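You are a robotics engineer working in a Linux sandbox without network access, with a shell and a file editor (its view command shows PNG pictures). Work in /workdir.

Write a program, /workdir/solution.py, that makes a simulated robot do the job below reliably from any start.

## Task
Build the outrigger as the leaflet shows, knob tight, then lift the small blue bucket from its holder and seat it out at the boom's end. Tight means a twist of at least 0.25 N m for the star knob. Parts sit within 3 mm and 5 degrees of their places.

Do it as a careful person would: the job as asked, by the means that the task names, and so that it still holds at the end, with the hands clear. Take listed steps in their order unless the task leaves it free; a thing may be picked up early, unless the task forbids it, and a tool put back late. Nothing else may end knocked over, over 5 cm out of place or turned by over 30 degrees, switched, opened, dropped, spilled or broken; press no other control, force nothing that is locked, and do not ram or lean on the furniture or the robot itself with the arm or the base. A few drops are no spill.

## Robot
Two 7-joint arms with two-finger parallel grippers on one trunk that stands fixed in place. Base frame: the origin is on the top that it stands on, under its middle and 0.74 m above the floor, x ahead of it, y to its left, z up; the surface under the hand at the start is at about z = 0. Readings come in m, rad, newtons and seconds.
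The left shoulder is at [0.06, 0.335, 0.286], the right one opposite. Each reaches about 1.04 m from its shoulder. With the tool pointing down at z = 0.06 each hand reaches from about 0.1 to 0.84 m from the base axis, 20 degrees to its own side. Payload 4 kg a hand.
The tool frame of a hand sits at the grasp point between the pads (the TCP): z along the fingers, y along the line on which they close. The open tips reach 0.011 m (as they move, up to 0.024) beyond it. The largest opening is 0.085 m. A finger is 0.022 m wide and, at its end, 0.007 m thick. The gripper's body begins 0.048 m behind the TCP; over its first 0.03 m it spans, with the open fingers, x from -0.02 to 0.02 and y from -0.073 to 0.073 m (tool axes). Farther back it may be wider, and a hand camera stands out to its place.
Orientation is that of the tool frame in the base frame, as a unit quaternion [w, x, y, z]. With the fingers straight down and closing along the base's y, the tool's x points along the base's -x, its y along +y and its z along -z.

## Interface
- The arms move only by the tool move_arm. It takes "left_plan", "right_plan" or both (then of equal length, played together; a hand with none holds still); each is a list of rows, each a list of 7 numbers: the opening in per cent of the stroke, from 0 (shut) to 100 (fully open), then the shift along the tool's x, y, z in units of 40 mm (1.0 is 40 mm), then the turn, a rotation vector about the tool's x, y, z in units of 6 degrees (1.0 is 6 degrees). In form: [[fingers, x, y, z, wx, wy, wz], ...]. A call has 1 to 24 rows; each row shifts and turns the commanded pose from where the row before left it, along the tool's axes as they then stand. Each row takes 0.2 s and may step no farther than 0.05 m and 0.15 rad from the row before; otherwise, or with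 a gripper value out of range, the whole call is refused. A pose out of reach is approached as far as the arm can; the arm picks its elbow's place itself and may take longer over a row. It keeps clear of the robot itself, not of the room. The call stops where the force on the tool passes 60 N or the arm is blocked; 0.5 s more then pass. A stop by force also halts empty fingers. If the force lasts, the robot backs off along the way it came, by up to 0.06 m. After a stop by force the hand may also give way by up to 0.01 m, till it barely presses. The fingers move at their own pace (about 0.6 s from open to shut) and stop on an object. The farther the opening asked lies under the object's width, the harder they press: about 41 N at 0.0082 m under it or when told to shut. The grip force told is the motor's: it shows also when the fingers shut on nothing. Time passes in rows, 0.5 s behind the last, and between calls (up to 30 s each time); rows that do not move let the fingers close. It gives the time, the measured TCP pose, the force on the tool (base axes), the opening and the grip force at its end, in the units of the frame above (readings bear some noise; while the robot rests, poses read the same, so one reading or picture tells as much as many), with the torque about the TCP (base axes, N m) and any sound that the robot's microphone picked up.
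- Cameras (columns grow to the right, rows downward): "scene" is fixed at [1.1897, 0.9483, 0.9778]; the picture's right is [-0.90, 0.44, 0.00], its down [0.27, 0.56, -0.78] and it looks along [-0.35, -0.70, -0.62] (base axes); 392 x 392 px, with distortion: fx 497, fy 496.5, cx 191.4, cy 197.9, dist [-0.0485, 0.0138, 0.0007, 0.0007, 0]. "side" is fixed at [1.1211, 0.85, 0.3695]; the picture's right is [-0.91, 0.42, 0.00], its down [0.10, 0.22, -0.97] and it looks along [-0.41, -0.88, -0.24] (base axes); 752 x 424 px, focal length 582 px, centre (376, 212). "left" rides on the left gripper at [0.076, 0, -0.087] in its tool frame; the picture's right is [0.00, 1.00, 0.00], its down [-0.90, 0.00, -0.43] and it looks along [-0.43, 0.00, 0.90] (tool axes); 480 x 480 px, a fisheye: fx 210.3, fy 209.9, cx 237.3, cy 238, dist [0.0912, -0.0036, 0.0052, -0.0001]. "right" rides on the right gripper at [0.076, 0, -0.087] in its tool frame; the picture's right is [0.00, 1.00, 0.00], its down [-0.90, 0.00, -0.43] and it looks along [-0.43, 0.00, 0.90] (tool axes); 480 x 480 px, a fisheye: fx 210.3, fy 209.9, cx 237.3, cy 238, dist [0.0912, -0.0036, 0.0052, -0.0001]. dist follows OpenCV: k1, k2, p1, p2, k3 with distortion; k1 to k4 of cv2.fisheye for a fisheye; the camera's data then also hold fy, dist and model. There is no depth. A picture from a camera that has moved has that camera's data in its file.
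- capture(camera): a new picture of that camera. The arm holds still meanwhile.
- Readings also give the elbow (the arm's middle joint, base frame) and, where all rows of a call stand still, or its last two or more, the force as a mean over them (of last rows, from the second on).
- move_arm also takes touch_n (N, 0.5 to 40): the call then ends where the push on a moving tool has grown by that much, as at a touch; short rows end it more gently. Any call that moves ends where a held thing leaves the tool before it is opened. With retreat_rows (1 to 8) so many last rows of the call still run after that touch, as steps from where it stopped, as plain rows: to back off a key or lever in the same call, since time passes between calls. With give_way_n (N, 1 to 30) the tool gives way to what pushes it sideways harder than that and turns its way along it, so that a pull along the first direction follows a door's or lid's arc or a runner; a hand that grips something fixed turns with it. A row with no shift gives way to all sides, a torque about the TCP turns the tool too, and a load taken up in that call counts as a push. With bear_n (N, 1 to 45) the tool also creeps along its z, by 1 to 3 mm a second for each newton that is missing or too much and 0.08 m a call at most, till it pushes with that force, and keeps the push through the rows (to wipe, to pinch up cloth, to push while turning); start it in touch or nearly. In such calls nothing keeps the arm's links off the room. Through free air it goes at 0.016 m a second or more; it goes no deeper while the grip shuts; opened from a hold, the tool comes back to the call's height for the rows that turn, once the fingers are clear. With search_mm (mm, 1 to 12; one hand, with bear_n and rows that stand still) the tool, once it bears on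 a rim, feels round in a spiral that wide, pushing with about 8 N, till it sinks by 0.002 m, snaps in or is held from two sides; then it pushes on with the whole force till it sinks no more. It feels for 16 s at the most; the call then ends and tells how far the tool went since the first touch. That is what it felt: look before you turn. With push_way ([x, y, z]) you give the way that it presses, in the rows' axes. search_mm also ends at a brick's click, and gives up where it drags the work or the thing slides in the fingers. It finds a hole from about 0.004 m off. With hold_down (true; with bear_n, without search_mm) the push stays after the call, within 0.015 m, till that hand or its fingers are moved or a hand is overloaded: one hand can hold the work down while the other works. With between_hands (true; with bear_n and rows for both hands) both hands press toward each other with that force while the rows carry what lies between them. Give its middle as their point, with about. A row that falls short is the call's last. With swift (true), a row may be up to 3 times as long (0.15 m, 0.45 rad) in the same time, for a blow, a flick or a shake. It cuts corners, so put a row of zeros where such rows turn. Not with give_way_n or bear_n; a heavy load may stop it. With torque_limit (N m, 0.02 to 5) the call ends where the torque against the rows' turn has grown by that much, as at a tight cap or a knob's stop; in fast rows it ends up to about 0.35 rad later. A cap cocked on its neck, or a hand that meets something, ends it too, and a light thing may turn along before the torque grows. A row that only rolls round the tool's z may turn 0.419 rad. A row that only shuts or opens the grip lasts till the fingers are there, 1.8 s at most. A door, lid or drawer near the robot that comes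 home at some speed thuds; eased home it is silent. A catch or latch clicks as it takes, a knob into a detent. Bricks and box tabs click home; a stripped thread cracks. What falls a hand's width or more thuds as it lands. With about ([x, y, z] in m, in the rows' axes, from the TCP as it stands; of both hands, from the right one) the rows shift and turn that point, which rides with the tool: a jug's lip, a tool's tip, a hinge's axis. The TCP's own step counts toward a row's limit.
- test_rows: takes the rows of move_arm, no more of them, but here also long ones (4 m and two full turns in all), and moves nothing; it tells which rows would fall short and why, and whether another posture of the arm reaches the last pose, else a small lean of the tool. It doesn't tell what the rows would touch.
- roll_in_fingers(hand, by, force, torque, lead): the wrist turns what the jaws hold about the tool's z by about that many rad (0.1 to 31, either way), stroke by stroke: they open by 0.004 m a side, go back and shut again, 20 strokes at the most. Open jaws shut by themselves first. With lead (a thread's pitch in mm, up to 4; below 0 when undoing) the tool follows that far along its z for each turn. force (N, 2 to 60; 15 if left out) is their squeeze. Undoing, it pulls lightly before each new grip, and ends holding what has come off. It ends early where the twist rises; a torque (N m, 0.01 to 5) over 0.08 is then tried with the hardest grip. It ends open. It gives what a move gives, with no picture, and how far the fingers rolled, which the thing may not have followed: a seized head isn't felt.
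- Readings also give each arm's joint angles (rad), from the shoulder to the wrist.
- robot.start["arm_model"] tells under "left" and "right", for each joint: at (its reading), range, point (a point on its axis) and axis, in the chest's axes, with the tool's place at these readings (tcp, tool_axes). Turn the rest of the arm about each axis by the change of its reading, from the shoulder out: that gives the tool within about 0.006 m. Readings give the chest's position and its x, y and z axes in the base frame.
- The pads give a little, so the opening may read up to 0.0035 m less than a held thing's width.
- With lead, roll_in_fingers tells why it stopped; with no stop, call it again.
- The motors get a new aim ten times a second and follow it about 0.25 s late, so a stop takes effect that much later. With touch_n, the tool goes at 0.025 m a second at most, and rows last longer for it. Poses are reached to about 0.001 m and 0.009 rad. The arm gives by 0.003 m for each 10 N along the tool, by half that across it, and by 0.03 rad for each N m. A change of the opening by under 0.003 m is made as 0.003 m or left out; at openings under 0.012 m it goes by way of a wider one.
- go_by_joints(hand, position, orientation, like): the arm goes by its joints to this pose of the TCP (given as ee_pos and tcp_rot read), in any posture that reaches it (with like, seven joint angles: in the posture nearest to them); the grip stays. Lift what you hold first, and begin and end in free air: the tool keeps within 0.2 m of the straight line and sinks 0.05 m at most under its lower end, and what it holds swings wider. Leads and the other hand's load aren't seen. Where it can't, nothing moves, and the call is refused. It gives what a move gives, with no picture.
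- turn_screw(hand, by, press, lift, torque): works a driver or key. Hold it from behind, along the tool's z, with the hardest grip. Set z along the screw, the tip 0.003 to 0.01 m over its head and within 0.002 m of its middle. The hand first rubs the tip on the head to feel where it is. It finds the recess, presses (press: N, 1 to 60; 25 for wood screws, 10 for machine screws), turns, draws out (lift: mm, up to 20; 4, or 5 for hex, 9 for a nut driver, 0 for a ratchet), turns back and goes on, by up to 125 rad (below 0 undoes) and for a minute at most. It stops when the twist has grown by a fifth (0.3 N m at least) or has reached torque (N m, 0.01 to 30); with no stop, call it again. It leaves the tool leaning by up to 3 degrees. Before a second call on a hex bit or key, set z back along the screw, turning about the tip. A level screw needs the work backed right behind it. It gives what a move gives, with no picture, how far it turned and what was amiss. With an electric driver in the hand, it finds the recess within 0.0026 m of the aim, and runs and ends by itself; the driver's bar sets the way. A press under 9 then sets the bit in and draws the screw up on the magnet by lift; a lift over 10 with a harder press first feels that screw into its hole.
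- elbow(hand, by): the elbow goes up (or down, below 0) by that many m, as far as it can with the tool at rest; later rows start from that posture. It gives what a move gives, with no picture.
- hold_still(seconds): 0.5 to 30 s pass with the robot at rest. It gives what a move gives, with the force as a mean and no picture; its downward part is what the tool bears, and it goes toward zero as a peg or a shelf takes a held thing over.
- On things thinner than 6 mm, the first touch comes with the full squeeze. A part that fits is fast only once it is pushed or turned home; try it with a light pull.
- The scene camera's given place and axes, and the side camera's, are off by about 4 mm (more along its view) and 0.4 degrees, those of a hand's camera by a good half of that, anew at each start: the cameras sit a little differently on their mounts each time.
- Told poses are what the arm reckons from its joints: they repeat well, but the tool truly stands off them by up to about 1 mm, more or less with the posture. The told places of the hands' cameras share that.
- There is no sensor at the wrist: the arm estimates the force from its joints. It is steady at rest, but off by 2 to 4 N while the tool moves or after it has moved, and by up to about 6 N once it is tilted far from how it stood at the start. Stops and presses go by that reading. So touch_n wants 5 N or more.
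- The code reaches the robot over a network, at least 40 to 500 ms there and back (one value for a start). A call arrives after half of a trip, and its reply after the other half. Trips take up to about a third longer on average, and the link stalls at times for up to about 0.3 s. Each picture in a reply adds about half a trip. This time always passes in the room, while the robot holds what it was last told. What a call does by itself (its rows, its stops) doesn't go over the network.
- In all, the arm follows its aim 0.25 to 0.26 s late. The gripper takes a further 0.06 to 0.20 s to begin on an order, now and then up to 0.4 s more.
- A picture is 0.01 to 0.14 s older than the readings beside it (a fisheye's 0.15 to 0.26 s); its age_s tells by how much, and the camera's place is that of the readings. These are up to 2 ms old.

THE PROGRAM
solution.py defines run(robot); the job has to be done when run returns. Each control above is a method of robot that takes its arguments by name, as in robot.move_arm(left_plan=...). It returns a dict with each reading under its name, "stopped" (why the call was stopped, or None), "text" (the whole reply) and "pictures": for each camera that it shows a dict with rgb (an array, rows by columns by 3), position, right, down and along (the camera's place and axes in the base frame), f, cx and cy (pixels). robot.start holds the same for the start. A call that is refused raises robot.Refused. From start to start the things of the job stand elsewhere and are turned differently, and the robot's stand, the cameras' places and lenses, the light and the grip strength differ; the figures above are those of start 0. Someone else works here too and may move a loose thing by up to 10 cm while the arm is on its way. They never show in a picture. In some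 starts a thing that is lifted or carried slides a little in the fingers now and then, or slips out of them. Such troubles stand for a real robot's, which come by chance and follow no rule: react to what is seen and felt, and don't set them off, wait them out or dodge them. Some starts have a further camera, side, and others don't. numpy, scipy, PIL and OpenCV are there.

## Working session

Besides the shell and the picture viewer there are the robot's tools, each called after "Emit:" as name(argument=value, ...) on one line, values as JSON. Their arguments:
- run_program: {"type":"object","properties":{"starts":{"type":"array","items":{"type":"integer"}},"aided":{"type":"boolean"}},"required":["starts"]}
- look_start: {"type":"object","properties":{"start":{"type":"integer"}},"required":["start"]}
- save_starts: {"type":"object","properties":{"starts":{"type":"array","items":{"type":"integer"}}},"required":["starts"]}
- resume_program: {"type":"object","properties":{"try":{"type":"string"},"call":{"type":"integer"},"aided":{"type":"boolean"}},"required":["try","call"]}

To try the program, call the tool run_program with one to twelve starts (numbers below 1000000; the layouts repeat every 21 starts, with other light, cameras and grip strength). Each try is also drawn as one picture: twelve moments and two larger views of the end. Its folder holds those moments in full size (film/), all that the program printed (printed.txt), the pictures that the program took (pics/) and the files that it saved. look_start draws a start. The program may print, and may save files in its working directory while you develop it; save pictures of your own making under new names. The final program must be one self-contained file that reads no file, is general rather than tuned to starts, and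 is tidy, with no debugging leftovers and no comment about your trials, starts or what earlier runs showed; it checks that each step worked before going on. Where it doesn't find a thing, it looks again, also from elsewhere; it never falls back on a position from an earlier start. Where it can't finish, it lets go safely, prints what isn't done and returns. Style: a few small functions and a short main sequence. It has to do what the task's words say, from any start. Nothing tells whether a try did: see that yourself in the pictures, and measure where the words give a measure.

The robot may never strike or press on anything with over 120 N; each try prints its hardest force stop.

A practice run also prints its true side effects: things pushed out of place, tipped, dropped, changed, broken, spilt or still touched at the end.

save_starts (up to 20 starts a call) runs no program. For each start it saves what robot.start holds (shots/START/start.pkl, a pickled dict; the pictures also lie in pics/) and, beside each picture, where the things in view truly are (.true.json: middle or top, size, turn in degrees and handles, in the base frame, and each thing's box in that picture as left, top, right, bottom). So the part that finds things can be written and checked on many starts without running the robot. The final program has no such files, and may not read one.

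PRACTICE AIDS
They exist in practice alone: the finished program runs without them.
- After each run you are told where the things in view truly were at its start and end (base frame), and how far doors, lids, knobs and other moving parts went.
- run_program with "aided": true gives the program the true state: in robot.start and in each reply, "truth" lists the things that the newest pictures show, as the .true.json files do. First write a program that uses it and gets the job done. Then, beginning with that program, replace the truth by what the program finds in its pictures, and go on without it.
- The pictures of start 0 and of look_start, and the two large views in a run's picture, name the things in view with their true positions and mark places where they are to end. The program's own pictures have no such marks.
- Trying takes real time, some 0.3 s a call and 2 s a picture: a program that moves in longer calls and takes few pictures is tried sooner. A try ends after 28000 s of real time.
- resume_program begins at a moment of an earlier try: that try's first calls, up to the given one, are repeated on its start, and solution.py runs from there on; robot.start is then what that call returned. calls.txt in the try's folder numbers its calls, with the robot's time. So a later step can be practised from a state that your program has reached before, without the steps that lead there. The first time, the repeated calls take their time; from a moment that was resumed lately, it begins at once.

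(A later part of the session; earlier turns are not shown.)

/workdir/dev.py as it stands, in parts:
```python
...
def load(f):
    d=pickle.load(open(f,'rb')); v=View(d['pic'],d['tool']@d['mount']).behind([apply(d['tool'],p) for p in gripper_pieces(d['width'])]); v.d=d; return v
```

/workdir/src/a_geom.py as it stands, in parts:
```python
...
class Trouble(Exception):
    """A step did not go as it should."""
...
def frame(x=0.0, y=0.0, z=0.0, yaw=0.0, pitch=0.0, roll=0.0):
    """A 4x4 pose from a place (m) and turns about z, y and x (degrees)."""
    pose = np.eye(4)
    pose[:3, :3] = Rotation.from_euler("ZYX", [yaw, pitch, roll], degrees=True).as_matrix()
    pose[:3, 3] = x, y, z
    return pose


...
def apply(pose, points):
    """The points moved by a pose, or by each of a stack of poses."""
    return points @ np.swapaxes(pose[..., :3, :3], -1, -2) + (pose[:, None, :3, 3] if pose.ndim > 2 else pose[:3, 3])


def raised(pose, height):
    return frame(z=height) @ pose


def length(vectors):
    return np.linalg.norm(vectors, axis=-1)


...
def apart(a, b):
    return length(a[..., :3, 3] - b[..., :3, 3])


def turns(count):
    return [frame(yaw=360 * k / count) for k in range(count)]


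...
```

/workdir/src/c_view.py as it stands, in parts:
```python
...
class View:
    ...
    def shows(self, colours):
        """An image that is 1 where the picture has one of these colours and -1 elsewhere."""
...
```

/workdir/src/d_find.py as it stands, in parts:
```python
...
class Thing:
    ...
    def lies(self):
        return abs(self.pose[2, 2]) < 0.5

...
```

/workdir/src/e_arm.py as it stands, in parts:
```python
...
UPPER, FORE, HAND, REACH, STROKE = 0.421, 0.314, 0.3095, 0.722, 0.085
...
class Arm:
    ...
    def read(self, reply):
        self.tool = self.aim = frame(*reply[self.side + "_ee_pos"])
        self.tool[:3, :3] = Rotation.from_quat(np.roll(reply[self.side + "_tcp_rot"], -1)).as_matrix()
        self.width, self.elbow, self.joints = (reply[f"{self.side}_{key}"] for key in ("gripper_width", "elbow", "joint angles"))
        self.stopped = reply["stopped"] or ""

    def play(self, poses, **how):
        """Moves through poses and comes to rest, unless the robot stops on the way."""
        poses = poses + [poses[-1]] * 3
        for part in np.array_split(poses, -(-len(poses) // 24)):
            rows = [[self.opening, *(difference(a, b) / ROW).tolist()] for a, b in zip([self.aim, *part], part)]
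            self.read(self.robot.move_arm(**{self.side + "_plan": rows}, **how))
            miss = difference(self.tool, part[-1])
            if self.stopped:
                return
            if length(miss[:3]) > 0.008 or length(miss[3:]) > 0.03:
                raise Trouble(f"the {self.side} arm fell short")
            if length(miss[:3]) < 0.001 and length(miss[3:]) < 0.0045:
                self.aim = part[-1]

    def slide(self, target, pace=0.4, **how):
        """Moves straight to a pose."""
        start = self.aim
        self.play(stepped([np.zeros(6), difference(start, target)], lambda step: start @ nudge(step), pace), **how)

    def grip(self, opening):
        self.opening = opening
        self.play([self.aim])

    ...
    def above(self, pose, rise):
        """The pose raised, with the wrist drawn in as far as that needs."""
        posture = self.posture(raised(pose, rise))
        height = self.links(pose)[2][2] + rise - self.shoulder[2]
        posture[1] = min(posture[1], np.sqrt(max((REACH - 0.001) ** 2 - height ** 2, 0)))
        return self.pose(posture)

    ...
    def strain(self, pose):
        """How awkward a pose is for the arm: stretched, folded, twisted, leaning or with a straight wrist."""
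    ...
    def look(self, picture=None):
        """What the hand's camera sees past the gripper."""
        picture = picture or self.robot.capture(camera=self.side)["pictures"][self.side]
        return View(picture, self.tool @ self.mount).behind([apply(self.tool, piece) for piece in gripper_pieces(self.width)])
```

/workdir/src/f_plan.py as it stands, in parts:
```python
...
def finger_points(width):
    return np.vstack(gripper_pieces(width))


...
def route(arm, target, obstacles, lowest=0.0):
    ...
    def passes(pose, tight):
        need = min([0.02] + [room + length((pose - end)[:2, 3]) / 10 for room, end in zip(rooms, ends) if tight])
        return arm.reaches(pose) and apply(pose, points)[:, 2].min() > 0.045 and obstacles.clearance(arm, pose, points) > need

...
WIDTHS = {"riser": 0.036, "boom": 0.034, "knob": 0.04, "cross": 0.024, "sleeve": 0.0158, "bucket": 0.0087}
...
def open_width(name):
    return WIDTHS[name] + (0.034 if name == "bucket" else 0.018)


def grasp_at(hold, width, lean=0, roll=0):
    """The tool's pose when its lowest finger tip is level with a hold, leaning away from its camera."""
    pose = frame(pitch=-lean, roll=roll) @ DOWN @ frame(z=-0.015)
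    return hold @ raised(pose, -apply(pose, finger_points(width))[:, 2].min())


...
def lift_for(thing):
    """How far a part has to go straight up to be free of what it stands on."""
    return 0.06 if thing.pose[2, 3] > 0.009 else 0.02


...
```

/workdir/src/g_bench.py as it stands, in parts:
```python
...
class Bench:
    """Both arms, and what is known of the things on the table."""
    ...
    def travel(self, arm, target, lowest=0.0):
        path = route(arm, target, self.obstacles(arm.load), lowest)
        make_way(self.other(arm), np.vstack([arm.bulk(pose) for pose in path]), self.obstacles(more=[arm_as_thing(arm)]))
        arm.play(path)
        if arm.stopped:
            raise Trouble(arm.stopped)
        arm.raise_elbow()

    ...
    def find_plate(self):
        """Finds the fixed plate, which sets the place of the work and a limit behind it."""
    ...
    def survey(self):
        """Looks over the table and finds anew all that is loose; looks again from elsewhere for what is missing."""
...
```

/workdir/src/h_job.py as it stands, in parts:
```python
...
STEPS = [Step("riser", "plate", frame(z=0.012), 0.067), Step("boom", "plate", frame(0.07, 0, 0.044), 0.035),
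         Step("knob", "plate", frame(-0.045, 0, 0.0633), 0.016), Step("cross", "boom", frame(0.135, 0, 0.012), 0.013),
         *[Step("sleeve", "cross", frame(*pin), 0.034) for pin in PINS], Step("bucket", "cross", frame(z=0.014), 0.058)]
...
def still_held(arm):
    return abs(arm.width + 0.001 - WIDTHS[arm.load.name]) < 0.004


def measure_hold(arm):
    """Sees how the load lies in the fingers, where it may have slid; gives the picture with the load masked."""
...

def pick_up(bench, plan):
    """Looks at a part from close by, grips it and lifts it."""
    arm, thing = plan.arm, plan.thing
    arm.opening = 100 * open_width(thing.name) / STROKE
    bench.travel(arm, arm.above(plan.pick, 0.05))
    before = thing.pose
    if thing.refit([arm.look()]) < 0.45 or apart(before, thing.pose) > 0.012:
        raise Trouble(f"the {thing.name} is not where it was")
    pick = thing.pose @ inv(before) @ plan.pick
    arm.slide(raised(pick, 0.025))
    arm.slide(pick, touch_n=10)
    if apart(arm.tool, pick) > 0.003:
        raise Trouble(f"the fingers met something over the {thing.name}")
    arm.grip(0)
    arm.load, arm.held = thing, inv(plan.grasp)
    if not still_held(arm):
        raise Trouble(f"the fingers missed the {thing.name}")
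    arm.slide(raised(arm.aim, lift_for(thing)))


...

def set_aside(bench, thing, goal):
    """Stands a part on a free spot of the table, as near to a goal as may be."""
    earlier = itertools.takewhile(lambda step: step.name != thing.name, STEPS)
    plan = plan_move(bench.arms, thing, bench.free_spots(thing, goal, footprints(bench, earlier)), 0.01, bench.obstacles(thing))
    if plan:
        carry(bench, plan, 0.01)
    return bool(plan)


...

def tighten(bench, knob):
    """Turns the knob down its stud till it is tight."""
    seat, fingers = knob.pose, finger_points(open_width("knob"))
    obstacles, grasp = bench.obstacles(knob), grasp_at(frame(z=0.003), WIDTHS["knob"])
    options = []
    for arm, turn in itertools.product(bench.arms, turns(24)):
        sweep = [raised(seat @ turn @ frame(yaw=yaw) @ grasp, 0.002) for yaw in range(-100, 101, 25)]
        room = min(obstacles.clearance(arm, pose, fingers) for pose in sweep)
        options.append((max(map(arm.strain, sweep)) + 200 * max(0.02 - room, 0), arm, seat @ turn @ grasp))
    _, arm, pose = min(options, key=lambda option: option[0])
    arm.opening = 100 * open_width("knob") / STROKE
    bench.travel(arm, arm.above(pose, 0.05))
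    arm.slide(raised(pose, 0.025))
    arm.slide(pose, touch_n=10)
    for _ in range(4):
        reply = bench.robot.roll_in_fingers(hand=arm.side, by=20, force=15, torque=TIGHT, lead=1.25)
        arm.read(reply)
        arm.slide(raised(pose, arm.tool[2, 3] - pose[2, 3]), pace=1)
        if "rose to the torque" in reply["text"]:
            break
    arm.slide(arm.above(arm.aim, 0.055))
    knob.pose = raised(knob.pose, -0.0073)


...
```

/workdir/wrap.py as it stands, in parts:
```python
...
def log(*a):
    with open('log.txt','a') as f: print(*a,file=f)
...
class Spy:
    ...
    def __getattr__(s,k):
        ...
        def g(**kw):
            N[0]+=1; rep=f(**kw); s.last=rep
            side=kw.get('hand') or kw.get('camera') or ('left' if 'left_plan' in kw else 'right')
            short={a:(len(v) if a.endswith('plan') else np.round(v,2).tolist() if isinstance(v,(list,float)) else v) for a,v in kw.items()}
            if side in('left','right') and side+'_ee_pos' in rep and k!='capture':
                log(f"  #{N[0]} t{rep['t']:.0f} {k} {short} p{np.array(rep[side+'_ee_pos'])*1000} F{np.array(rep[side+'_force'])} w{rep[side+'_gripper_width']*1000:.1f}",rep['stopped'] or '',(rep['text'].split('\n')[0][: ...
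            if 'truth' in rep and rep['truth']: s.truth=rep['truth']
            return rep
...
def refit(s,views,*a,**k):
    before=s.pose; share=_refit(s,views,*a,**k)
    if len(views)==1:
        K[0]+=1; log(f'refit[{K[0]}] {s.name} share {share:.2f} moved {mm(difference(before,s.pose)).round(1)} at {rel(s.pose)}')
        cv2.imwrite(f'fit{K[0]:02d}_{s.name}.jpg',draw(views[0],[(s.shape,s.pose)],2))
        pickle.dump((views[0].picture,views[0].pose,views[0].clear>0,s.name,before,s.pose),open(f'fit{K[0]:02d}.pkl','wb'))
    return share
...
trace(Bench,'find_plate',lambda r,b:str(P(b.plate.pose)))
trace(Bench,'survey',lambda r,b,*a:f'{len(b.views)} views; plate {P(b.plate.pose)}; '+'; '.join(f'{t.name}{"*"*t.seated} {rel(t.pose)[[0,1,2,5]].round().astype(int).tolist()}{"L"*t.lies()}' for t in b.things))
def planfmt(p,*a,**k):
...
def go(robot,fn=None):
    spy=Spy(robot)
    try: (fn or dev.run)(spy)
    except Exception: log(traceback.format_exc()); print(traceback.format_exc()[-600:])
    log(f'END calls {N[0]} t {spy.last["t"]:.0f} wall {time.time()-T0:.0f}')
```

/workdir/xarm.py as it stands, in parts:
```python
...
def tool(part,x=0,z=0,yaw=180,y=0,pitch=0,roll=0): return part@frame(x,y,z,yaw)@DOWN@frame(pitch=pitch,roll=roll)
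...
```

```bash
cd /workdir && python3 - <<'EOF'
import re
s=open('src/h_job.py').read()
a=s.index('def pick_up'); b=s.index('def set_aside')
s=s[:a]+'''def reach_down(arm, pose):
    """Lowers the open fingers round a part."""
    arm.slide(raised(pose, 0.025))
    arm.slide(pose, touch_n=10)
    if apart(arm.tool, pose) > 0.003:
        raise Trouble("the fingers met something on their way down")


def pick_up(bench, plan):
    """Looks at a part from close by, grips it and lifts it."""
    arm, thing = plan.arm, plan.thing
    arm.opening = 100 * open_width(thing.name) / STROKE
    bench.travel(arm, arm.above(plan.pick, 0.05))
    before = thing.pose
    if thing.refit([arm.look()]) < 0.45 or apart(before, thing.pose) > 0.012:
        raise Trouble(f"the {thing.name} is not where it was")
    reach_down(arm, thing.pose @ inv(before) @ plan.pick)
    arm.grip(0)
    arm.load, arm.held, arm.origin = thing, inv(plan.grasp), thing.pose @ inv(before) @ plan.pick @ inv(plan.grasp)
    if not still_held(arm):
        raise Trouble(f"the fingers missed the {thing.name}")
    arm.slide(raised(arm.aim, lift_for(thing)))


def height_over(arm, seat):
    return (arm.tool @ arm.held)[2, 3] - seat[2, 3]


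def lower_onto(arm, seat, entry):
    """Lowers the load, feeling round for the hole where it lands too high; tells whether it rests on its seat."""
    arm.slide(raised(seat, entry + 0.005) @ inv(arm.held))
    for searches in range(3, -1, -1):
        arm.slide(raised(arm.aim, -height_over(arm, seat) - 0.008), touch_n=8)
        if height_over(arm, seat) < 0.003 or not searches or not still_held(arm):
            return abs(height_over(arm, seat)) < 0.004 and still_held(arm)
        arm.play([arm.aim], bear_n=10, search_mm=4, push_way=(-arm.tool[2, :3]).tolist())


def let_go(arm):
    """Opens the fingers and draws them up and clear."""
    thing, arm.load = arm.load, None
    arm.grip(100 * open_width(thing.name) / STROKE)
    arm.slide(raised(arm.aim, 0.025))
    arm.slide(arm.above(arm.aim, 0.03))


def sits_on(view, thing, seat):
    """Whether a picture shows a part on its seat; the part's pose is set to what it shows."""
    thing.pose = seat
    share = thing.refit([view], guesses=turns(18)[:3] if thing.name == "knob" else turns(1))
    return share > 0.4 and apart(thing.pose, seat) < 0.004


def carry(bench, plan, entry, base=None):
    """Takes a part to the planned place, which goes with its base, and sees it resting there."""
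    arm, thing, planned = plan.arm, plan.thing, plan.place @ inv(plan.grasp)
    pick_up(bench, plan)
    measure_hold(arm)
    bench.travel(arm, arm.above(planned @ inv(arm.held), entry + 0.025))
    for _ in range(3):
        view, seat, seen = measure_hold(arm), planned, copy.copy(base)
        if base and seen.refit([view], (0.001, 0.001, 0.0003, 0.001, 0.001, 0.005)) > 0.5:
            seat = seen.pose @ inv(base.pose) @ planned
        if lower_onto(arm, seat, entry):
            let_go(arm)
            if sits_on(arm.look(), thing, seat):
                return
            break
        arm.slide(raised(arm.aim, entry + 0.015 - height_over(arm, seat)))
    raise Trouble(f"the {thing.name} did not go onto its seat")


'''+s[b:]
a=s.index('def tighten')
s=s[:a]+'''def twist_up(arm, by, torque):
    """Rolls the knob on in the fingers; tells whether its twist rose to the torque."""
    arm.read(arm.robot.roll_in_fingers(hand=arm.side, by=by, force=15, torque=torque, lead=1.25))
    return "rose to the torque" in arm.stopped


def tighten(bench, knob):
    """Turns the knob down its stud till it bears, then gives it a last, harder turn."""
    obstacles, fingers, options = bench.obstacles(knob), finger_points(open_width("knob")), []
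    poses = [knob.pose @ turn @ grasp_at(frame(z=0.003), WIDTHS["knob"]) for turn in turns(24)]
    arm, pose = min(itertools.product(bench.arms, poses), key=lambda option: option[0].strain(option[1]))
    arm.opening = 100 * open_width("knob") / STROKE
    bench.travel(arm, arm.above(pose, 0.05))
    reach_down(arm, pose)
    tight = any(twist_up(arm, by, 0.3) and (twist_up(arm, 1, 0.5) or twist_up(arm, 1, 0.35)) for by in (31, 12, 8))
    arm.slide(raised(arm.aim, 0.06))
    if not tight:
        raise Trouble("the knob did not come tight")
    knob.pose = raised(knob.pose, -0.0073)


def free_hands(bench):
    """Sets a part that is still held back where it came from, and raises the open hands."""
    for arm in bench.arms:
        if arm.load and still_held(arm):
            with contextlib.suppress(Trouble):
                bench.travel(arm, arm.above(arm.origin @ inv(arm.held), lift_for(arm.load)))
                arm.slide(raised(arm.origin, 0.02) @ inv(arm.held), touch_n=8)
            with contextlib.suppress(Trouble):
                arm.slide(raised(arm.aim, -apply(arm.tool @ arm.held, arm.load.shape.skin)[:, 2].min() - 0.005), touch_n=8)
        with contextlib.suppress(Trouble):
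            if arm.load:
                let_go(arm)
            if arm.tool[2, 3] < 0.2:
                arm.slide(arm.above(arm.aim, 0.2 - arm.tool[2, 3]))


def persist(bench, action, *details):
    """Does a step; after a mishap it frees the hands, looks over the table anew and tries again."""
    for attempts in range(5, -1, -1):
        try:
            return action(bench, *details)
        except Trouble as trouble:
            if not attempts:
                raise
            print(f"Looking again: {trouble}.")
            free_hands(bench)
            bench.survey()


def run(robot):
    bench, to_do = Bench(robot), list(STEPS)
    try:
        bench.find_plate()
        bench.survey()
        while to_do:
            part = persist(bench, fit_part, to_do[0])
            if part.name == "knob":
                persist(bench, tighten, part)
            to_do.pop(0)
        print("The outrigger is built, the knob is tight and the bucket is seated.")
    except (Trouble, robot.Refused) as trouble:
        print(f"Stopped: {trouble}. Not done: {', '.join(step.name for step in to_do)}.")
    free_hands(bench)
'''
open('src/h_job.py','w').write(s)
s=open('src/e_arm.py').read()
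s=s.replace('''            if self.stopped:
                return
''','''            if self.stopped or "bear_n" in how:
                return
''')
open('src/e_arm.py','w').write(s)
s=open('src/f_plan.py').read()
s=s.replace("apply(pose, points)[:, 2].min() > 0.045","apply(pose, points)[:, 2].min() > 0.045")
open('src/f_plan.py','w').write(s)
s=open('wrap.py').read()
s=s.replace('{"L"*t.lies()}','{"L"*int(t.lies())}')
s=s.replace("rep['stopped'] or '',(rep['text'].split('\\n')[0][:300] if k not in('move_arm','capture') or 'search_mm' in kw else ''),rep.get('sound') or '')",
 "(rep['stopped'] or '').replace('the force on the tool changed by as much as was asked','TOUCH').split('; the commanded')[0],[l for l in rep['text'].split('\\n') if not l.startswith(('left_','right_','chest','t:','stopped'))] or '')")
open('wrap.py','w').write(s)
EOF
cat > solution.py <<'EOF'
import sys; sys.path.insert(0,'/workdir')
import wrap
def run(robot): wrap.go(robot)
EOF
```

```text
(no output)
```

Emit:
run_program(starts=[0])

```text
start 0: the program crashed; ended at 563 s after 179 calls; force stops 0; side effects: none; picture: runs/024_start0/film.png
truly, at the start (base frame, m): riser block middle [0.528, -0.121, 0.016], turned 89.0 degrees; boom middle [0.755, -0.159, 0.013], turned 93.0 degrees; carrier cross middle [0.529, 0.314, 0.024], turned -159.0 degrees; small bucket middle [0.596, -0.473, 0.082], turned 93.0 degrees; guide sleeve middle [0.854, -0.022, 0.029], turned -43.0 degrees; guide sleeve middle [0.843, 0.149, 0.029], turned -10.0 degrees; guide sleeve middle [0.691, 0.119, 0.029], turned -63.0 degrees; guide sleeve middle [0.708, 0.253, 0.029], turned -96.0 degrees; star knob middle [0.773, -0.427, 0.009], turned -78.0 degrees; outrigger leaflet middle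 [0.356, -0.217, 0.133], turned 99.0 degrees; small bucket handle middle [0.65, -0.47, 0.109], turned to -25.0 degrees (shut -25.0, open 205.0); small bucket holder middle [0.596, -0.473, 0.03], turned 93.0 degrees; calculator middle [0.31, 0.35, 0.01], turned 104.0 degrees
truly, at the end (base frame, m): riser block middle [0.605, -0.219, 0.028], turned 91.0 degrees; boom middle [0.605, -0.15, 0.056], turned 90.0 degrees; carrier cross middle [0.605, -0.015, 0.08], turned 180.0 degrees; small bucket middle [0.606, -0.015, 0.138], turned 86.0 degrees; guide sleeve middle [0.606, 0.059, 0.099], turned -30.0 degrees; guide sleeve middle [0.679, -0.015, 0.099], turned -29.0 degrees; guide sleeve middle [0.531, -0.014, 0.099], turned -74.0 degrees; guide sleeve middle [0.605, -0.089, 0.099], turned -127.0 degrees; star knob middle [0.605, -0.265, 0.065], turned -106.0 degrees; small bucket handle middle [0.66, -0.019, 0.165], turned to -25.0 degrees (shut -25.0, open 205.0); calculator middle [0.31, 0.35, 0.01], turned 104.0 degrees; outrigger leaflet middle [0.356, -0.217, 0.133], turned 99.0 degrees; peg strip middle [0.78, 0.16, 0.013], turned 90.0 degrees
truly, parts that move: small bucket handle turns from -25 (shut) to 205 (open) degrees: -25 at the start, -25 to -25 on the way, -25 at the end; light switch rocker turns from -7 (shut) to 7 (open) degrees: 7 at the start, 7 to 7 on the way, 7 at the end
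Looking again: the knob did not come tight.
The outrigger is built, the knob is tight and the bucket is seated.
Traceback (most recent call last):
  File "solution.py", line 3, in run
    def run(robot): wrap.go(robot)
                    ~~~~~~~^^^^^^^
  File "/workdir/wrap.py", line 68, in go
    log(f'END calls {N[0]} t {spy.last["t"]:.0f} wall {time.time()-T0:.0f}')
                              ~~~~~~~~^^^^^
KeyError: 't'
```

```bash
cd /workdir && sed -n '/=== knob/,$p' runs/024_start0/log.txt | cut -c1-220 | head -150
```

```text
fit_part === knob DONE [-45.2   0.4  63.5   0.    0.  -99.4] [31.4s]
  #61 t132 move_arm {'right_plan': 8} p[ 604.9 -264.1  137.4] F[-0.7  1.  -0.7] w57.7  ["right joints allow a turn about the tool's z of: [3.665, -3.84]"]
  #62 t134 move_arm {'right_plan': 7} p[ 605.  -264.2  112.2] F[ 1.7 -0.7  0.5] w57.7  ["right joints allow a turn about the tool's z of: [3.665, -3.84]"]
  #63 t137 move_arm {'right_plan': 7, 'touch_n': 10} p[ 605.2 -264.    87.5] F[ 2.1  1.4 -0.2] w57.7  ["right joints allow a turn about the tool's z of: [3.665, -3.84]"]
  #64 t201 roll_in_fingers {'hand': 'right', 'by': 31, 'force': 15, 'torque': 0.3, 'lead': 1.25} p[ 605.1 -264.5   85.5] F[-1.9  2.   1.8] w57.7  ['fingers rolled: 15.882', 'strokes: 6']
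  #65 t260 roll_in_fingers {'hand': 'right', 'by': 12, 'force': 15, 'torque': 0.3, 'lead': 1.25} p[ 604.2 -264.7   82.4] F[0.6 0.5 1.4] w57.7  ['fingers rolled: 12.008', 'strokes: 5']
  #66 t304 roll_in_fingers {'hand': 'right', 'by': 8, 'force': 15, 'torque': 0.3, 'lead': 1.25} p[ 604.9 -264.1   81.4] F[1.1 0.2 0.7] w57.7  ['fingers rolled: 7.994', 'strokes: 4']
  #67 t306 move_arm {'right_plan': 10} p[ 604.8 -264.   140.9] F[0.3 1.1 0.6] w57.7  ["right joints allow a turn about the tool's z of: [2.443, -5.061]"]
tighten TROUBLE the knob did not come tight
  #68 t309 move_arm {'right_plan': 10} p[ 604.3 -263.8  200. ] F[1.5 2.7 2.5] w57.7  ["right joints allow a turn about the tool's z of: [2.443, -5.061]"]
  #69 t313 move_arm {'right_plan': 18} p[ 617.2 -426.9  318.8] F[2.1 2.4 2.2] w57.7  ["right joints allow a turn about the tool's z of: [3.491, -3.316]"]
  #71 t317 move_arm {'right_plan': 12} p[ 637.1 -194.5  318.9] F[ 2.4 -1.   1.1] w57.7  ["right joints allow a turn about the tool's z of: [3.316, -3.316]"]
  #73 t320 move_arm {'left_plan': 11} p[601.   89.6 319.3] F[-2.4  0.7 -1.6] w85.3  ["left joints allow a turn about the tool's z of: [3.316, -3.316]"]
  #75 t323 move_arm {'left_plan': 11} p[534.8 268.9 320.3] F[-0.9 -1.3 -0.8] w85.3  ["left joints allow a turn about the tool's z of: [3.84, -3.84]"]
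  #77 t327 move_arm {'right_plan': 13} p[ 406.2 -107.8  319.2] F[ 1.4  0.8 -0.3] w57.7  ["right joints allow a turn about the tool's z of: [3.142, -4.014]"]
survey 5 views; plate [ 605.35 -218.81   -1.14    0.09   -0.03   90.11]; plate* [0, 0, 0, 0]; knob* [-45, 0, 64, -99]; boom* [70, 0, 45, 0]; riser* [0, 0, 12, 0]; leaflet [3, 250, 2, 9]; bucket [-252, 9, 16, 8]; holder [
  #79 t334 move_arm {'right_plan': 14} p[ 604.3 -264.1  136.8] F[ 0.5 -0.1  2.2] w57.7  ["right joints allow a turn about the tool's z of: [3.665, -3.665]"]
  #80 t336 move_arm {'right_plan': 7} p[ 605.4 -263.8  113.4] F[1.1 0.3 2.9] w57.7  ["right joints allow a turn about the tool's z of: [3.665, -3.665]"]
  #81 t338 move_arm {'right_plan': 7, 'touch_n': 10} p[ 605.4 -264.    88.6] F[-0.2  0.7  1.4] w57.7  ["right joints allow a turn about the tool's z of: [3.665, -3.84]"]
  #82 t354 roll_in_fingers {'hand': 'right', 'by': 31, 'force': 15, 'torque': 0.3, 'lead': 1.25} p[ 605.1 -264.2   88. ] F[0.4 0.1 1.1] w59.2 the twist at the wrist rose to the torque asked for ['fingers rolled: 2.164', 
  #83 t366 roll_in_fingers {'hand': 'right', 'by': 1, 'force': 15, 'torque': 0.5, 'lead': 1.25} p[ 605.2 -264.5   87.6] F[1.9 0.1 2. ] w58.9 the twist at the wrist rose to the torque asked for ['fingers rolled: 0.0', 'st
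  #84 t368 move_arm {'right_plan': 10} p[ 605.1 -264.1  147.6] F[-0.4  0.4  0.9] w58.9  ["right joints allow a turn about the tool's z of: [2.618, -4.887]"]
tighten === DONE [28.6s]
plan_step cross left cost 0.0 pick [-4.12  0.43  0.03 25.24 -0.01 -0.01] place [-34.51   0.61   0.08  34.63   0.04   0.06] [0.1s]
  #85 t373 move_arm {'right_plan': 20} p[ 341.8 -431.9  340.8] F[ 1.8  0.9 -0.3] w58.9  ["right joints allow a turn about the tool's z of: [2.967, -2.967]"]
  #86 t377 move_arm {'left_plan': 13} p[486.  299.7  76.3] F[-0.3 -2.5 -0.2] w42.3  ["left joints allow a turn about the tool's z of: [4.538, -3.665]"]
refit[16] cross share 0.82 moved [ 0.1 -0.8 -0.5  0.   0.  -0. ] at [533.8  76.   -0.3  -0.1   0.  -69. ]
  #88 t379 move_arm {'left_plan': 7} p[486.4 298.   51.2] F[-1.  -2.   1.2] w42.3  ["left joints allow a turn about the tool's z of: [4.538, -3.665]"]
  #89 t381 move_arm {'left_plan': 7, 'touch_n': 10} p[487.  299.   26.3] F[-1.  -1.8 -1. ] w42.3  ["left joints allow a turn about the tool's z of: [4.538, -3.665]"]
  #90 t383 move_arm {'left_plan': 4} p[487.  299.   26.4] F[-0.9 -1.8 -0.8] w24.1  ["left joints allow a turn about the tool's z of: [4.538, -3.665]"]
  #91 t385 move_arm {'left_plan': 7} p[486.9 298.8  46.3] F[-0.5 -1.2 -4.4] w24.1  ["left joints allow a turn about the tool's z of: [4.538, -3.665]"]
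hold[17] cross moved [ 0.7  0.2 -0.1 -0.1  0.2 -0.3] w 24.1
  #93 t391 move_arm {'left_plan': 21} p[559.9 -14.4 121. ] F[-1.6 -0.3 -1.1] w24.1  ["left joints allow a turn about the tool's z of: [4.189, -2.967]"]
hold[18] cross moved [ 0.1 -0.  -0.1  0.  -0.   0. ] w 24.1
refit[19] boom share 0.63 moved [ 0.5 -0.6  0.2  0.   0.   0.2] at [70.7 -0.8 44.9  0.   0.   0.2]
  #95 t393 move_arm {'left_plan': 7} p[560.4 -13.3 101.9] F[-0.7 -2.4  1.3] w24.1  ["left joints allow a turn about the tool's z of: [4.189, -2.967]"]
  #96 t395 move_arm {'left_plan': 7, 'touch_n': 8} p[560.9 -14.1  82.2] F[-1.3 -1.5  0. ] w24.1 stopped in row 6 (left hand): TOUCH ["left joints allow a turn about the tool's z of: [4.189, -2.967]"]
  #97 t397 move_arm {'left_plan': 4} p[560.9 -14.1  82.2] F[-0.6 -1.2 -0.5] w42.3  ["left joints allow a turn about the tool's z of: [4.189, -2.967]"]
  #98 t399 move_arm {'left_plan': 7} p[560.6 -13.8 106.8] F[-1.2 -0.5 -0.3] w42.3  ["left joints allow a turn about the tool's z of: [4.189, -2.967]"]
  #99 t401 move_arm {'left_plan': 8} p[560.7 -13.8 136.7] F[-0.6  0.  -1.7] w42.3  ["left joints allow a turn about the tool's z of: [4.189, -2.967]"]
refit[20] cross share 0.91 moved [-0.2  0.3 -0.8 -0.  -0.   0.1] at [205.4  -0.4  56.    0.    0.   90.3]
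fit_part === cross DONE [205.4  -0.4  56.    0.    0.   90.3] [24.8s]
plan_step sleeve left cost 0.0 pick [-18.47   0.67   0.06  -2.24   0.     0.  ] place [-36.14   0.58   0.13  -3.45   0.08   0.01] [1.1s]
  #101 t406 move_arm {'left_plan': 13} p[690.4 119.6 111.8] F[-0.5 -2.1  2. ] w34.5  ["left joints allow a turn about the tool's z of: [3.316, -3.316]"]
refit[21] sleeve share 1.00 moved [ 0.3  0.5 -0.   0.   0.  -0. ] at [338.5 -86.4   0.4  -0.1   0.  -90.8]
  #103 t408 move_arm {'left_plan': 7} p[691.2 120.3  86.6] F[-0.5 -2.8  2.8] w34.5  ["left joints allow a turn about the tool's z of: [3.316, -3.491]"]
  #104 t410 move_arm {'left_plan': 7, 'touch_n': 10} p[691.1 120.4  61.8] F[-1.2 -1.5  1.1] w34.5  ["left joints allow a turn about the tool's z of: [3.316, -3.491]"]
  #105 t412 move_arm {'left_plan': 4} p[691.1 120.4  61.9] F[-0.8 -1.7  1.2] w15.7  ["left joints allow a turn about the tool's z of: [3.316, -3.491]"]
  #106 t414 move_arm {'left_plan': 7} p[691.2 120.2  81.8] F[-1.5 -2.3  0.5] w15.7  ["left joints allow a turn about the tool's z of: [3.316, -3.491]"]
hold[22] sleeve moved [ 0.2  0.   0.3 -0.1  0.2  0. ] w 15.7
  #108 t419 move_arm {'left_plan': 20} p[530.6 -13.7 190.1] F[-1.3 -3.4 -0.2] w15.7  ["left joints allow a turn about the tool's z of: [3.491, -3.491]"]
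hold[23] sleeve moved [ 0.2 -0.   0.4 -0.   0.2  0. ] w 15.7
refit[24] cross share 0.75 moved [ 0.1 -0.2 -0.3 -0.   0.  -0.1] at [205.6  -0.3  55.8   0.    0.   90.2]
  #110 t422 move_arm {'left_plan': 7} p[530.4 -13.6 169.4] F[-1.7 -1.6 -0.5] w15.7  ["left joints allow a turn about the tool's z of: [3.491, -3.665]"]
  #111 t424 move_arm {'left_plan': 9, 'touch_n': 8} p[529.2 -13.4 128.7] F[-0.8  0.5  0.2] w15.7 stopped in row 7 (left hand): TOUCH ["left joints allow a turn about the tool's z of: [3.491, -3.665]"]
  #112 t426 move_arm {'left_plan': 4} p[529.2 -13.5 128.7] F[-0.7  0.  -1. ] w34.5  ["left joints allow a turn about the tool's z of: [3.491, -3.665]"]
  #113 t428 move_arm {'left_plan': 7} p[529.5 -13.5 153.7] F[-0.9 -2.7 -0.6] w34.5  ["left joints allow a turn about the tool's z of: [3.491, -3.665]"]
  #114 t430 move_arm {'left_plan': 8} p[529.7 -13.5 183.5] F[-1.9 -1.   0.5] w34.5  ["left joints allow a turn about the tool's z of: [3.491, -3.665]"]
refit[25] sleeve share 1.00 moved [-0.2  0.4 -0.   0.  -0.  -0. ] at [ 205.7   73.7   69.8   -0.     0.  -129.8]
fit_part === sleeve DONE [ 205.7   73.7   69.8   -0.     0.  -129.8] [25.3s]
plan_step sleeve left cost 0.3 pick [ -6.46   0.6    0.06  -2.79 -10.     0.01] place [-37.23   0.63   0.13  -2.36  -9.92   0.01] [0.7s]
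  #116 t435 move_arm {'left_plan': 15} p[703.9 253.7 113.2] F[-1.2 -2.8  0.9] w34.5  ["left joints allow a turn about the tool's z of: [3.491, -3.665]"]
refit[26] sleeve share 1.00 moved [ 0.4 -0.3 -0.1  0.   0.  -0.1] at [ 472.4 -102.8    0.3   -0.1    0.   -89.4]
  #118 t437 move_arm {'left_plan': 7} p[704.4 253.9  88.6] F[-1.1 -0.7 -0.5] w34.5  ["left joints allow a turn about the tool's z of: [3.491, -3.665]"]
  #119 t440 move_arm {'left_plan': 7, 'touch_n': 10} p[705.  254.3  63.2] F[-1.6 -1.8 -1.3] w34.5  ["left joints allow a turn about the tool's z of: [3.491, -3.665]"]
  #120 t442 move_arm {'left_plan': 4} p[704.5 253.9  63. ] F[-0.9 -2.   0.4] w15.9  ["left joints allow a turn about the tool's z of: [3.491, -3.665]"]
  #121 t444 move_arm {'left_plan': 7} p[705.2 253.6  83.3] F[-2.1 -1.2 -0.2] w15.9  ["left joints allow a turn about the tool's z of: [3.491, -3.665]"]
hold[27] sleeve moved [0.1 0.2 0.8 0.1 0.2 0. ] w 15.9
  #123 t449 move_arm {'left_plan': 23} p[603.9 -85.9 192.8] F[-0.5  0.5  1.5] w15.9  ["left joints allow a turn about the tool's z of: [3.316, -3.491]"]
hold[28] sleeve moved [-0.   0.1  0.2  0.1  0.2  0. ] w 15.9
refit[29] cross share 0.86 moved [-0.  -0.4 -0.1  0.  -0.  -0.3] at [205.8  -0.5  56.    0.   -0.   90. ]
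  #125 t452 move_arm {'left_plan': 7} p[602.9 -85.3 170.5] F[-1.3 -2.3  1. ] w15.9  ["left joints allow a turn about the tool's z of: [3.316, -3.491]"]
  #126 t454 move_arm {'left_plan': 9, 'touch_n': 8} p[603.9 -85.8 132.8] F[-1.5 -2.1  1.8] w15.9 stopped in row 7 (left hand): TOUCH ["left joints allow a turn about the tool's z of: [3.491, -3.491]"]
  #127 t456 move_arm {'left_plan': 4} p[603.9 -85.7 132.7] F[-1.6 -2.3  0.6] w33.6  ["left joints allow a turn about the tool's z of: [3.491, -3.491]"]
  #128 t458 move_arm {'left_plan': 7} p[603.5 -85.4 157.6] F[-1.6 -2.6  0.6] w33.6  ["left joints allow a turn about the tool's z of: [3.316, -3.491]"]
  #129 t461 move_arm {'left_plan': 8} p[603.4 -85.9 187.8] F[-1.8 -2.1 -1.1] w33.6  ["left joints allow a turn about the tool's z of: [3.316, -3.491]"]
refit[30] sleeve share 1.00 moved [ 0.1  0.4 -0.   0.  -0.   0.2] at [ 131.9   -0.7   70.    -0.     0.  -129.9]
fit_part === sleeve DONE [ 131.9   -0.7   70.    -0.     0.  -129.9] [23.0s]
plan_step sleeve left cost 1.1 pick [-13.3    0.69   0.06   2.72 -20.     0.  ] place [-28.86   0.6    0.13  -0.74 -19.93   0.02] [0.4s]
  #131 t465 move_arm {'left_plan': 15} p[837.1 151.5 114.4] F[-2.7 -2.3 -0.2] w33.6  ["left joints allow a turn about the tool's z of: [3.316, -3.142]"]
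refit[31] sleeve share 1.00 moved [ 0.9  0.2 -0.   0.   0.   0.2] at [ 368.9 -239.     0.6   -0.1    0.   -90.5]
  #133 t467 move_arm {'left_plan': 7} p[837.9 151.1  89.3] F[-2.1 -1.7 -0.6] w33.6  ["left joints allow a turn about the tool's z of: [3.316, -3.316]"]
  #134 t470 move_arm {'left_plan': 7, 'touch_n': 10} p[838.2 151.2  64.4] F[-0.2 -2.2  0.2] w33.6  ["left joints allow a turn about the tool's z of: [3.316, -3.316]"]
  #135 t471 move_arm {'left_plan': 4} p[838.3 151.1  64.6] F[-0.4 -2.6  0.5] w15.1  ["left joints allow a turn about the tool's z of: [3.316, -3.316]"]
  #136 t474 move_arm {'left_plan': 7} p[838.2 151.2  84.7] F[-3.8 -1.4  0.2] w15.1  ["left joints allow a turn about the tool's z of: [3.316, -3.316]"]
hold[32] sleeve moved [0.2 0.3 0.1 0.2 0.1 0. ] w 15.1
  #138 t478 move_arm {'left_plan': 17} p[674.5 -10.6 192.5] F[-2.9 -1.   0.7] w15.1  ["left joints allow a turn about the tool's z of: [3.491, -3.491]"]
hold[33] sleeve moved [-0.   0.1  0.2  0.1  0.1 -0. ] w 15.1
refit[34] cross share 0.92 moved [-0.1  0.2 -0.2  0.  -0.  -0.3] at [205.3  -0.6  55.9   0.    0.   90. ]
  #140 t480 move_arm {'left_plan': 7} p[675.  -10.9 172.5] F[-1.5 -3.5  3.2] w15.1  ["left joints allow a turn about the tool's z of: [3.491, -3.491]"]
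  #141 t483 move_arm {'left_plan': 9, 'touch_n': 8} p[676.6 -11.1 131.1] F[-0.5 -1.3  8.1] w15.1  ["left joints allow a turn about the tool's z of: [3.665, -3.665]"]
  #142 t486 move_arm {'left_plan': 4} p[676.6 -10.9 131.4] F[-3.1 -2.1  1.5] w34.5  ["left joints allow a turn about the tool's z of: [3.665, -3.665]"]
  #143 t488 move_arm {'left_plan': 7} p[674.7 -11.2 149.9] F[-2.6 -4.2  1.2] w34.5  ["left joints allow a turn about the tool's z of: [3.665, -3.665]"]
  #144 t490 move_arm {'left_plan': 8} p[674.8 -11.4 179.6] F[-0.9 -1.9  0.4] w34.5  ["left joints allow a turn about the tool's z of: [3.491, -3.491]"]
refit[35] sleeve share 1.00 moved [-0.6 -0.5  0.  -0.  -0.   0.1] at [ 205.1  -74.    69.9   -0.     0.  -119.9]
fit_part === sleeve DONE [ 205.1  -74.    69.9   -0.     0.  -119.9] [25.6s]
plan_step sleeve right cost 1.4 pick [ 21.75   0.69   0.06  -2.36 -30.01   0.  ] place [ 37.26   0.51   0.13  -6.89 -29.98   0.09] [0.2s]
  #146 t494 move_arm {'left_plan': 13} p[589.8 252.1 328. ] F[-1.  -1.2  1.3] w34.5  ["left joints allow a turn about the tool's z of: [3.665, -3.84]"]
  #147 t497 move_arm {'left_plan': 13} p[341.7 431.7 340.6] F[ 0.8 -2.4 -0.8] w34.5  ["left joints allow a turn about the tool's z of: [2.967, -2.967]"]
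  #148 t500 move_arm {'right_plan': 13} p[ 690.9 -274.1  204.4] F[ 2.2  0.9 -0.6] w33.6  ["right joints allow a turn about the tool's z of: [3.665, -3.665]"]
  #149 t504 move_arm {'right_plan': 13} p[844.1 -23.7 115. ] F[ 2.3 -0.7  2.9] w33.6  ["right joints allow a turn about the tool's z of: [3.316, -3.316]"]
refit[36] sleeve share 1.00 moved [ 0.5  0.   0.  -0.  -0.  -0.4] at [ 197.4 -248.3    0.8   -0.1    0.   -91.1]
  #151 t506 move_arm {'right_plan': 7} p[847.  -22.8  89.2] F[1.5 0.4 0.7] w33.6  ["right joints allow a turn about the tool's z of: [3.316, -3.316]"]
  #152 t508 move_arm {'right_plan': 7, 'touch_n': 10} p[846.2 -23.7  64.4] F[ 1.1 -1.2 -0.8] w33.6  ["right joints allow a turn about the tool's z of: [3.316, -3.316]"]
  #153 t510 move_arm {'right_plan': 4} p[846.2 -23.6  64.5] F[ 1.2 -1.4 -0.7] w15.7  ["right joints allow a turn about the tool's z of: [3.316, -3.316]"]
  #154 t512 move_arm {'right_plan': 7} p[846.  -23.4  84.4] F[ 1.5  1.3 -0.2] w15.7  ["right joints allow a turn about the tool's z of: [3.316, -3.316]"]
hold[37] sleeve moved [-0.1  0.2  0.3  0.1  0.1  0. ] w 15.7
  #156 t517 move_arm {'right_plan': 18} p[598.4  55.8 193.7] F[ 1.3  1.8 -2. ] w15.7  ["right joints allow a turn about the tool's z of: [3.84, -4.014]"]
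hold[38] sleeve moved [-0.1  0.1 -0.5  0.   0.1 -0. ] w 15.7
refit[39] cross share 0.90 moved [ 0.6  0.7  0.1  0.  -0.  -0.3] at [204.8   0.2  56.1   0.    0.   90. ]
  #158 t519 move_arm {'right_plan': 7} p[598.7  56.6 172.7] F[ 2.  -0.3  0.5] w15.7  ["right joints allow a turn about the tool's z of: [3.84, -4.014]"]
  #159 t522 move_arm {'right_plan': 9, 'touch_n': 8} p[599.1  57.6 131.8] F[-0.2 -0.3  7.5] w15.7  ["right joints allow a turn about the tool's z of: [3.84, -4.189]"]
  #160 t524 move_arm {'right_plan': 4} p[598.6  57.7 132.1] F[0.3 0.4 0. ] w33.6  ["right joints allow a turn about the tool's z of: [3.84, -4.014]"]
  #161 t527 move_arm {'right_plan': 7} p[599.   55.9 150.6] F[ 0.   0.8 -0.4] w33.6  ["right joints allow a turn about the tool's z of: [3.84, -4.014]"]
  #162 t529 move_arm {'right_plan': 8} p[598.5  56.2 180.9] F[ 1.   0.3 -1.7] w33.6  ["right joints allow a turn about the tool's z of: [3.84, -4.014]"]
refit[40] sleeve share 1.00 moved [ 0.4 -0.5 -0.1 -0.   0.  -0.7] at [278.7  -0.4  70.    0.    0.  -60.7]
fit_part === sleeve DONE [278.7  -0.4  70.    0.    0.  -60.7] [34.2s]
plan_step bucket right cost 0.3 pick [-10.03   0.44   0.15  68.07   0.04  -8.48] place [41.03  0.6   0.2   9.09 -0.03 -8.42] [0.3s]
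  #164 t534 move_arm {'right_plan': 20} p[ 531.8 -431.   195.9] F[1.7 0.4 0.7] w42.9  ["right joints allow a turn about the tool's z of: [5.236, -2.793]"]
refit[41] bucket share 0.89 moved [ 0.8  1.5  0.3 -0.   0.  -0.2] at [-251.8   10.3   16.4   -0.     0.1    7.8]
  #166 t536 move_arm {'right_plan': 7} p[ 531.5 -430.1  171.5] F[-0.6  1.1  1.3] w42.3  ["right joints allow a turn about the tool's z of: [5.236, -2.793]"]
  #167 t539 move_arm {'right_plan': 7, 'touch_n': 10} p[ 531.7 -430.8  145. ] F[1.4 1.  0.3] w42.3  ["right joints allow a turn about the tool's z of: [5.236, -2.793]"]
  #168 t540 move_arm {'right_plan': 4} p[ 532.  -431.1  146. ] F[ 1.5 -0.3  1. ] w9.9  ["right joints allow a turn about the tool's z of: [5.236, -2.793]"]
  #169 t543 move_arm {'right_plan': 10} p[ 532.5 -431.5  205. ] F[ 2.   2.6 -1.4] w9.9  ["right joints allow a turn about the tool's z of: [5.236, -2.793]"]
hold[42] bucket moved [ 2.5  1.9 -2.1  0.8  0.2  0.2] w 9.9
  #171 t547 move_arm {'right_plan': 15} p[ 597.2 -193.5  290.8] F[1.1 1.8 0.7] w9.9  ["right joints allow a turn about the tool's z of: [4.363, -2.793]"]
  #172 t551 move_arm {'right_plan': 14} p[547.5  31.4 285.9] F[ 2.1  0.9 -0.6] w9.9  ["right joints allow a turn about the tool's z of: [3.491, -3.142]"]
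hold[43] bucket moved [ 0.4  0.1 -0.2 -0.  -0.1  0. ] w 9.9
refit[44] cross share 0.81 moved [-0.   0.5 -0.  -0.   0.  -0.3] at [205.   -0.5  56.    0.    0.   90. ]
  #174 t553 move_arm {'right_plan': 7} p[547.3  31.4 265. ] F[1.8 0.7 0.9] w9.9  ["right joints allow a turn about the tool's z of: [3.491, -3.142]"]
  #175 t557 move_arm {'right_plan': 11, 'touch_n': 8} p[547.2  32.8 201.1] F[-0.3  0.6  1.6] w9.9 stopped in row 9 (right hand): TOUCH ["right joints allow a turn about the tool's z of: [3.665, -3.316]"]
  #176 t559 move_arm {'right_plan': 4} p[547.2  32.8 201.2] F[0.  0.8 1.1] w42.9  ["right joints allow a turn about the tool's z of: [3.665, -3.316]"]
  #177 t561 move_arm {'right_plan': 7} p[547.6  33.5 226.6] F[2.1 1.2 0.8] w42.9  ["right joints allow a turn about the tool's z of: [3.665, -3.316]"]
  #178 t563 move_arm {'right_plan': 8} p[547.4  32.9 256.4] F[1.6 2.6 0.8] w42.9  ["right joints allow a turn about the tool's z of: [3.491, -3.142]"]
refit[45] bucket share 0.84 moved [ 0.8  0.1  1.  -0.   0.  -0.4] at [205.8  -0.3  71.1  -0.    0.   -0.7]
fit_part === bucket DONE [205.8  -0.3  71.1  -0.    0.   -0.7] [33.4s]
```

```bash
cd /workdir && python3 - <<'EOF'
s=open('src/e_arm.py').read()
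s=s.replace('''            if length(miss[:3]) > 0.008 or length(miss[3:]) > 0.03:
                raise Trouble(f"the {self.side} arm fell short")
            if length(miss[:3]) < 0.001 and length(miss[3:]) < 0.0045:
                self.aim = part[-1]
''','''            if "touch_n" in how or length(miss[:3]) < 0.001 and length(miss[3:]) < 0.0045:
                self.aim = part[-1]
            elif length(miss[:3]) > 0.008 or length(miss[3:]) > 0.03:
                raise Trouble(f"the {self.side} arm fell short")
''')
open('src/e_arm.py','w').write(s)
s=open('src/h_job.py').read()
s=s.replace("-height_over(arm, seat) - 0.008","-height_over(arm, seat) - 0.014")
s=s.replace("for by in (31, 12, 8))","for by in (15, 15, 15, 8))")
s=s.replace('''    obstacles, fingers, options = bench.obstacles(knob), finger_points(open_width("knob")), []
''','')
open('src/h_job.py','w').write(s)
s=open('wrap.py').read()
s=s.replace("'t:','stopped'))]","'t:','stopped','left joints','right joints'))]")
s=s.replace("N[0]+=1; rep=f(**kw); s.last=rep","N[0]+=1; rep=f(**kw); s.last=rep if 't' in rep else s.last")
open('wrap.py','w').write(s)
EOF
cat > brief.sh <<'EOF'
#!/bin/bash
# brief.sh RUN : one block per start
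for d in $(ls -d runs/$1_start* | sort -V); do echo "== $d: $(grep -c search_mm $d/log.txt) searches; $(tail -1 $d/log.txt)"; grep -E "TROUBLE|set_aside|Error" $d/log.txt | cut -c1-160; done
EOF
chmod +x brief.sh
```

```text
(no output)
```

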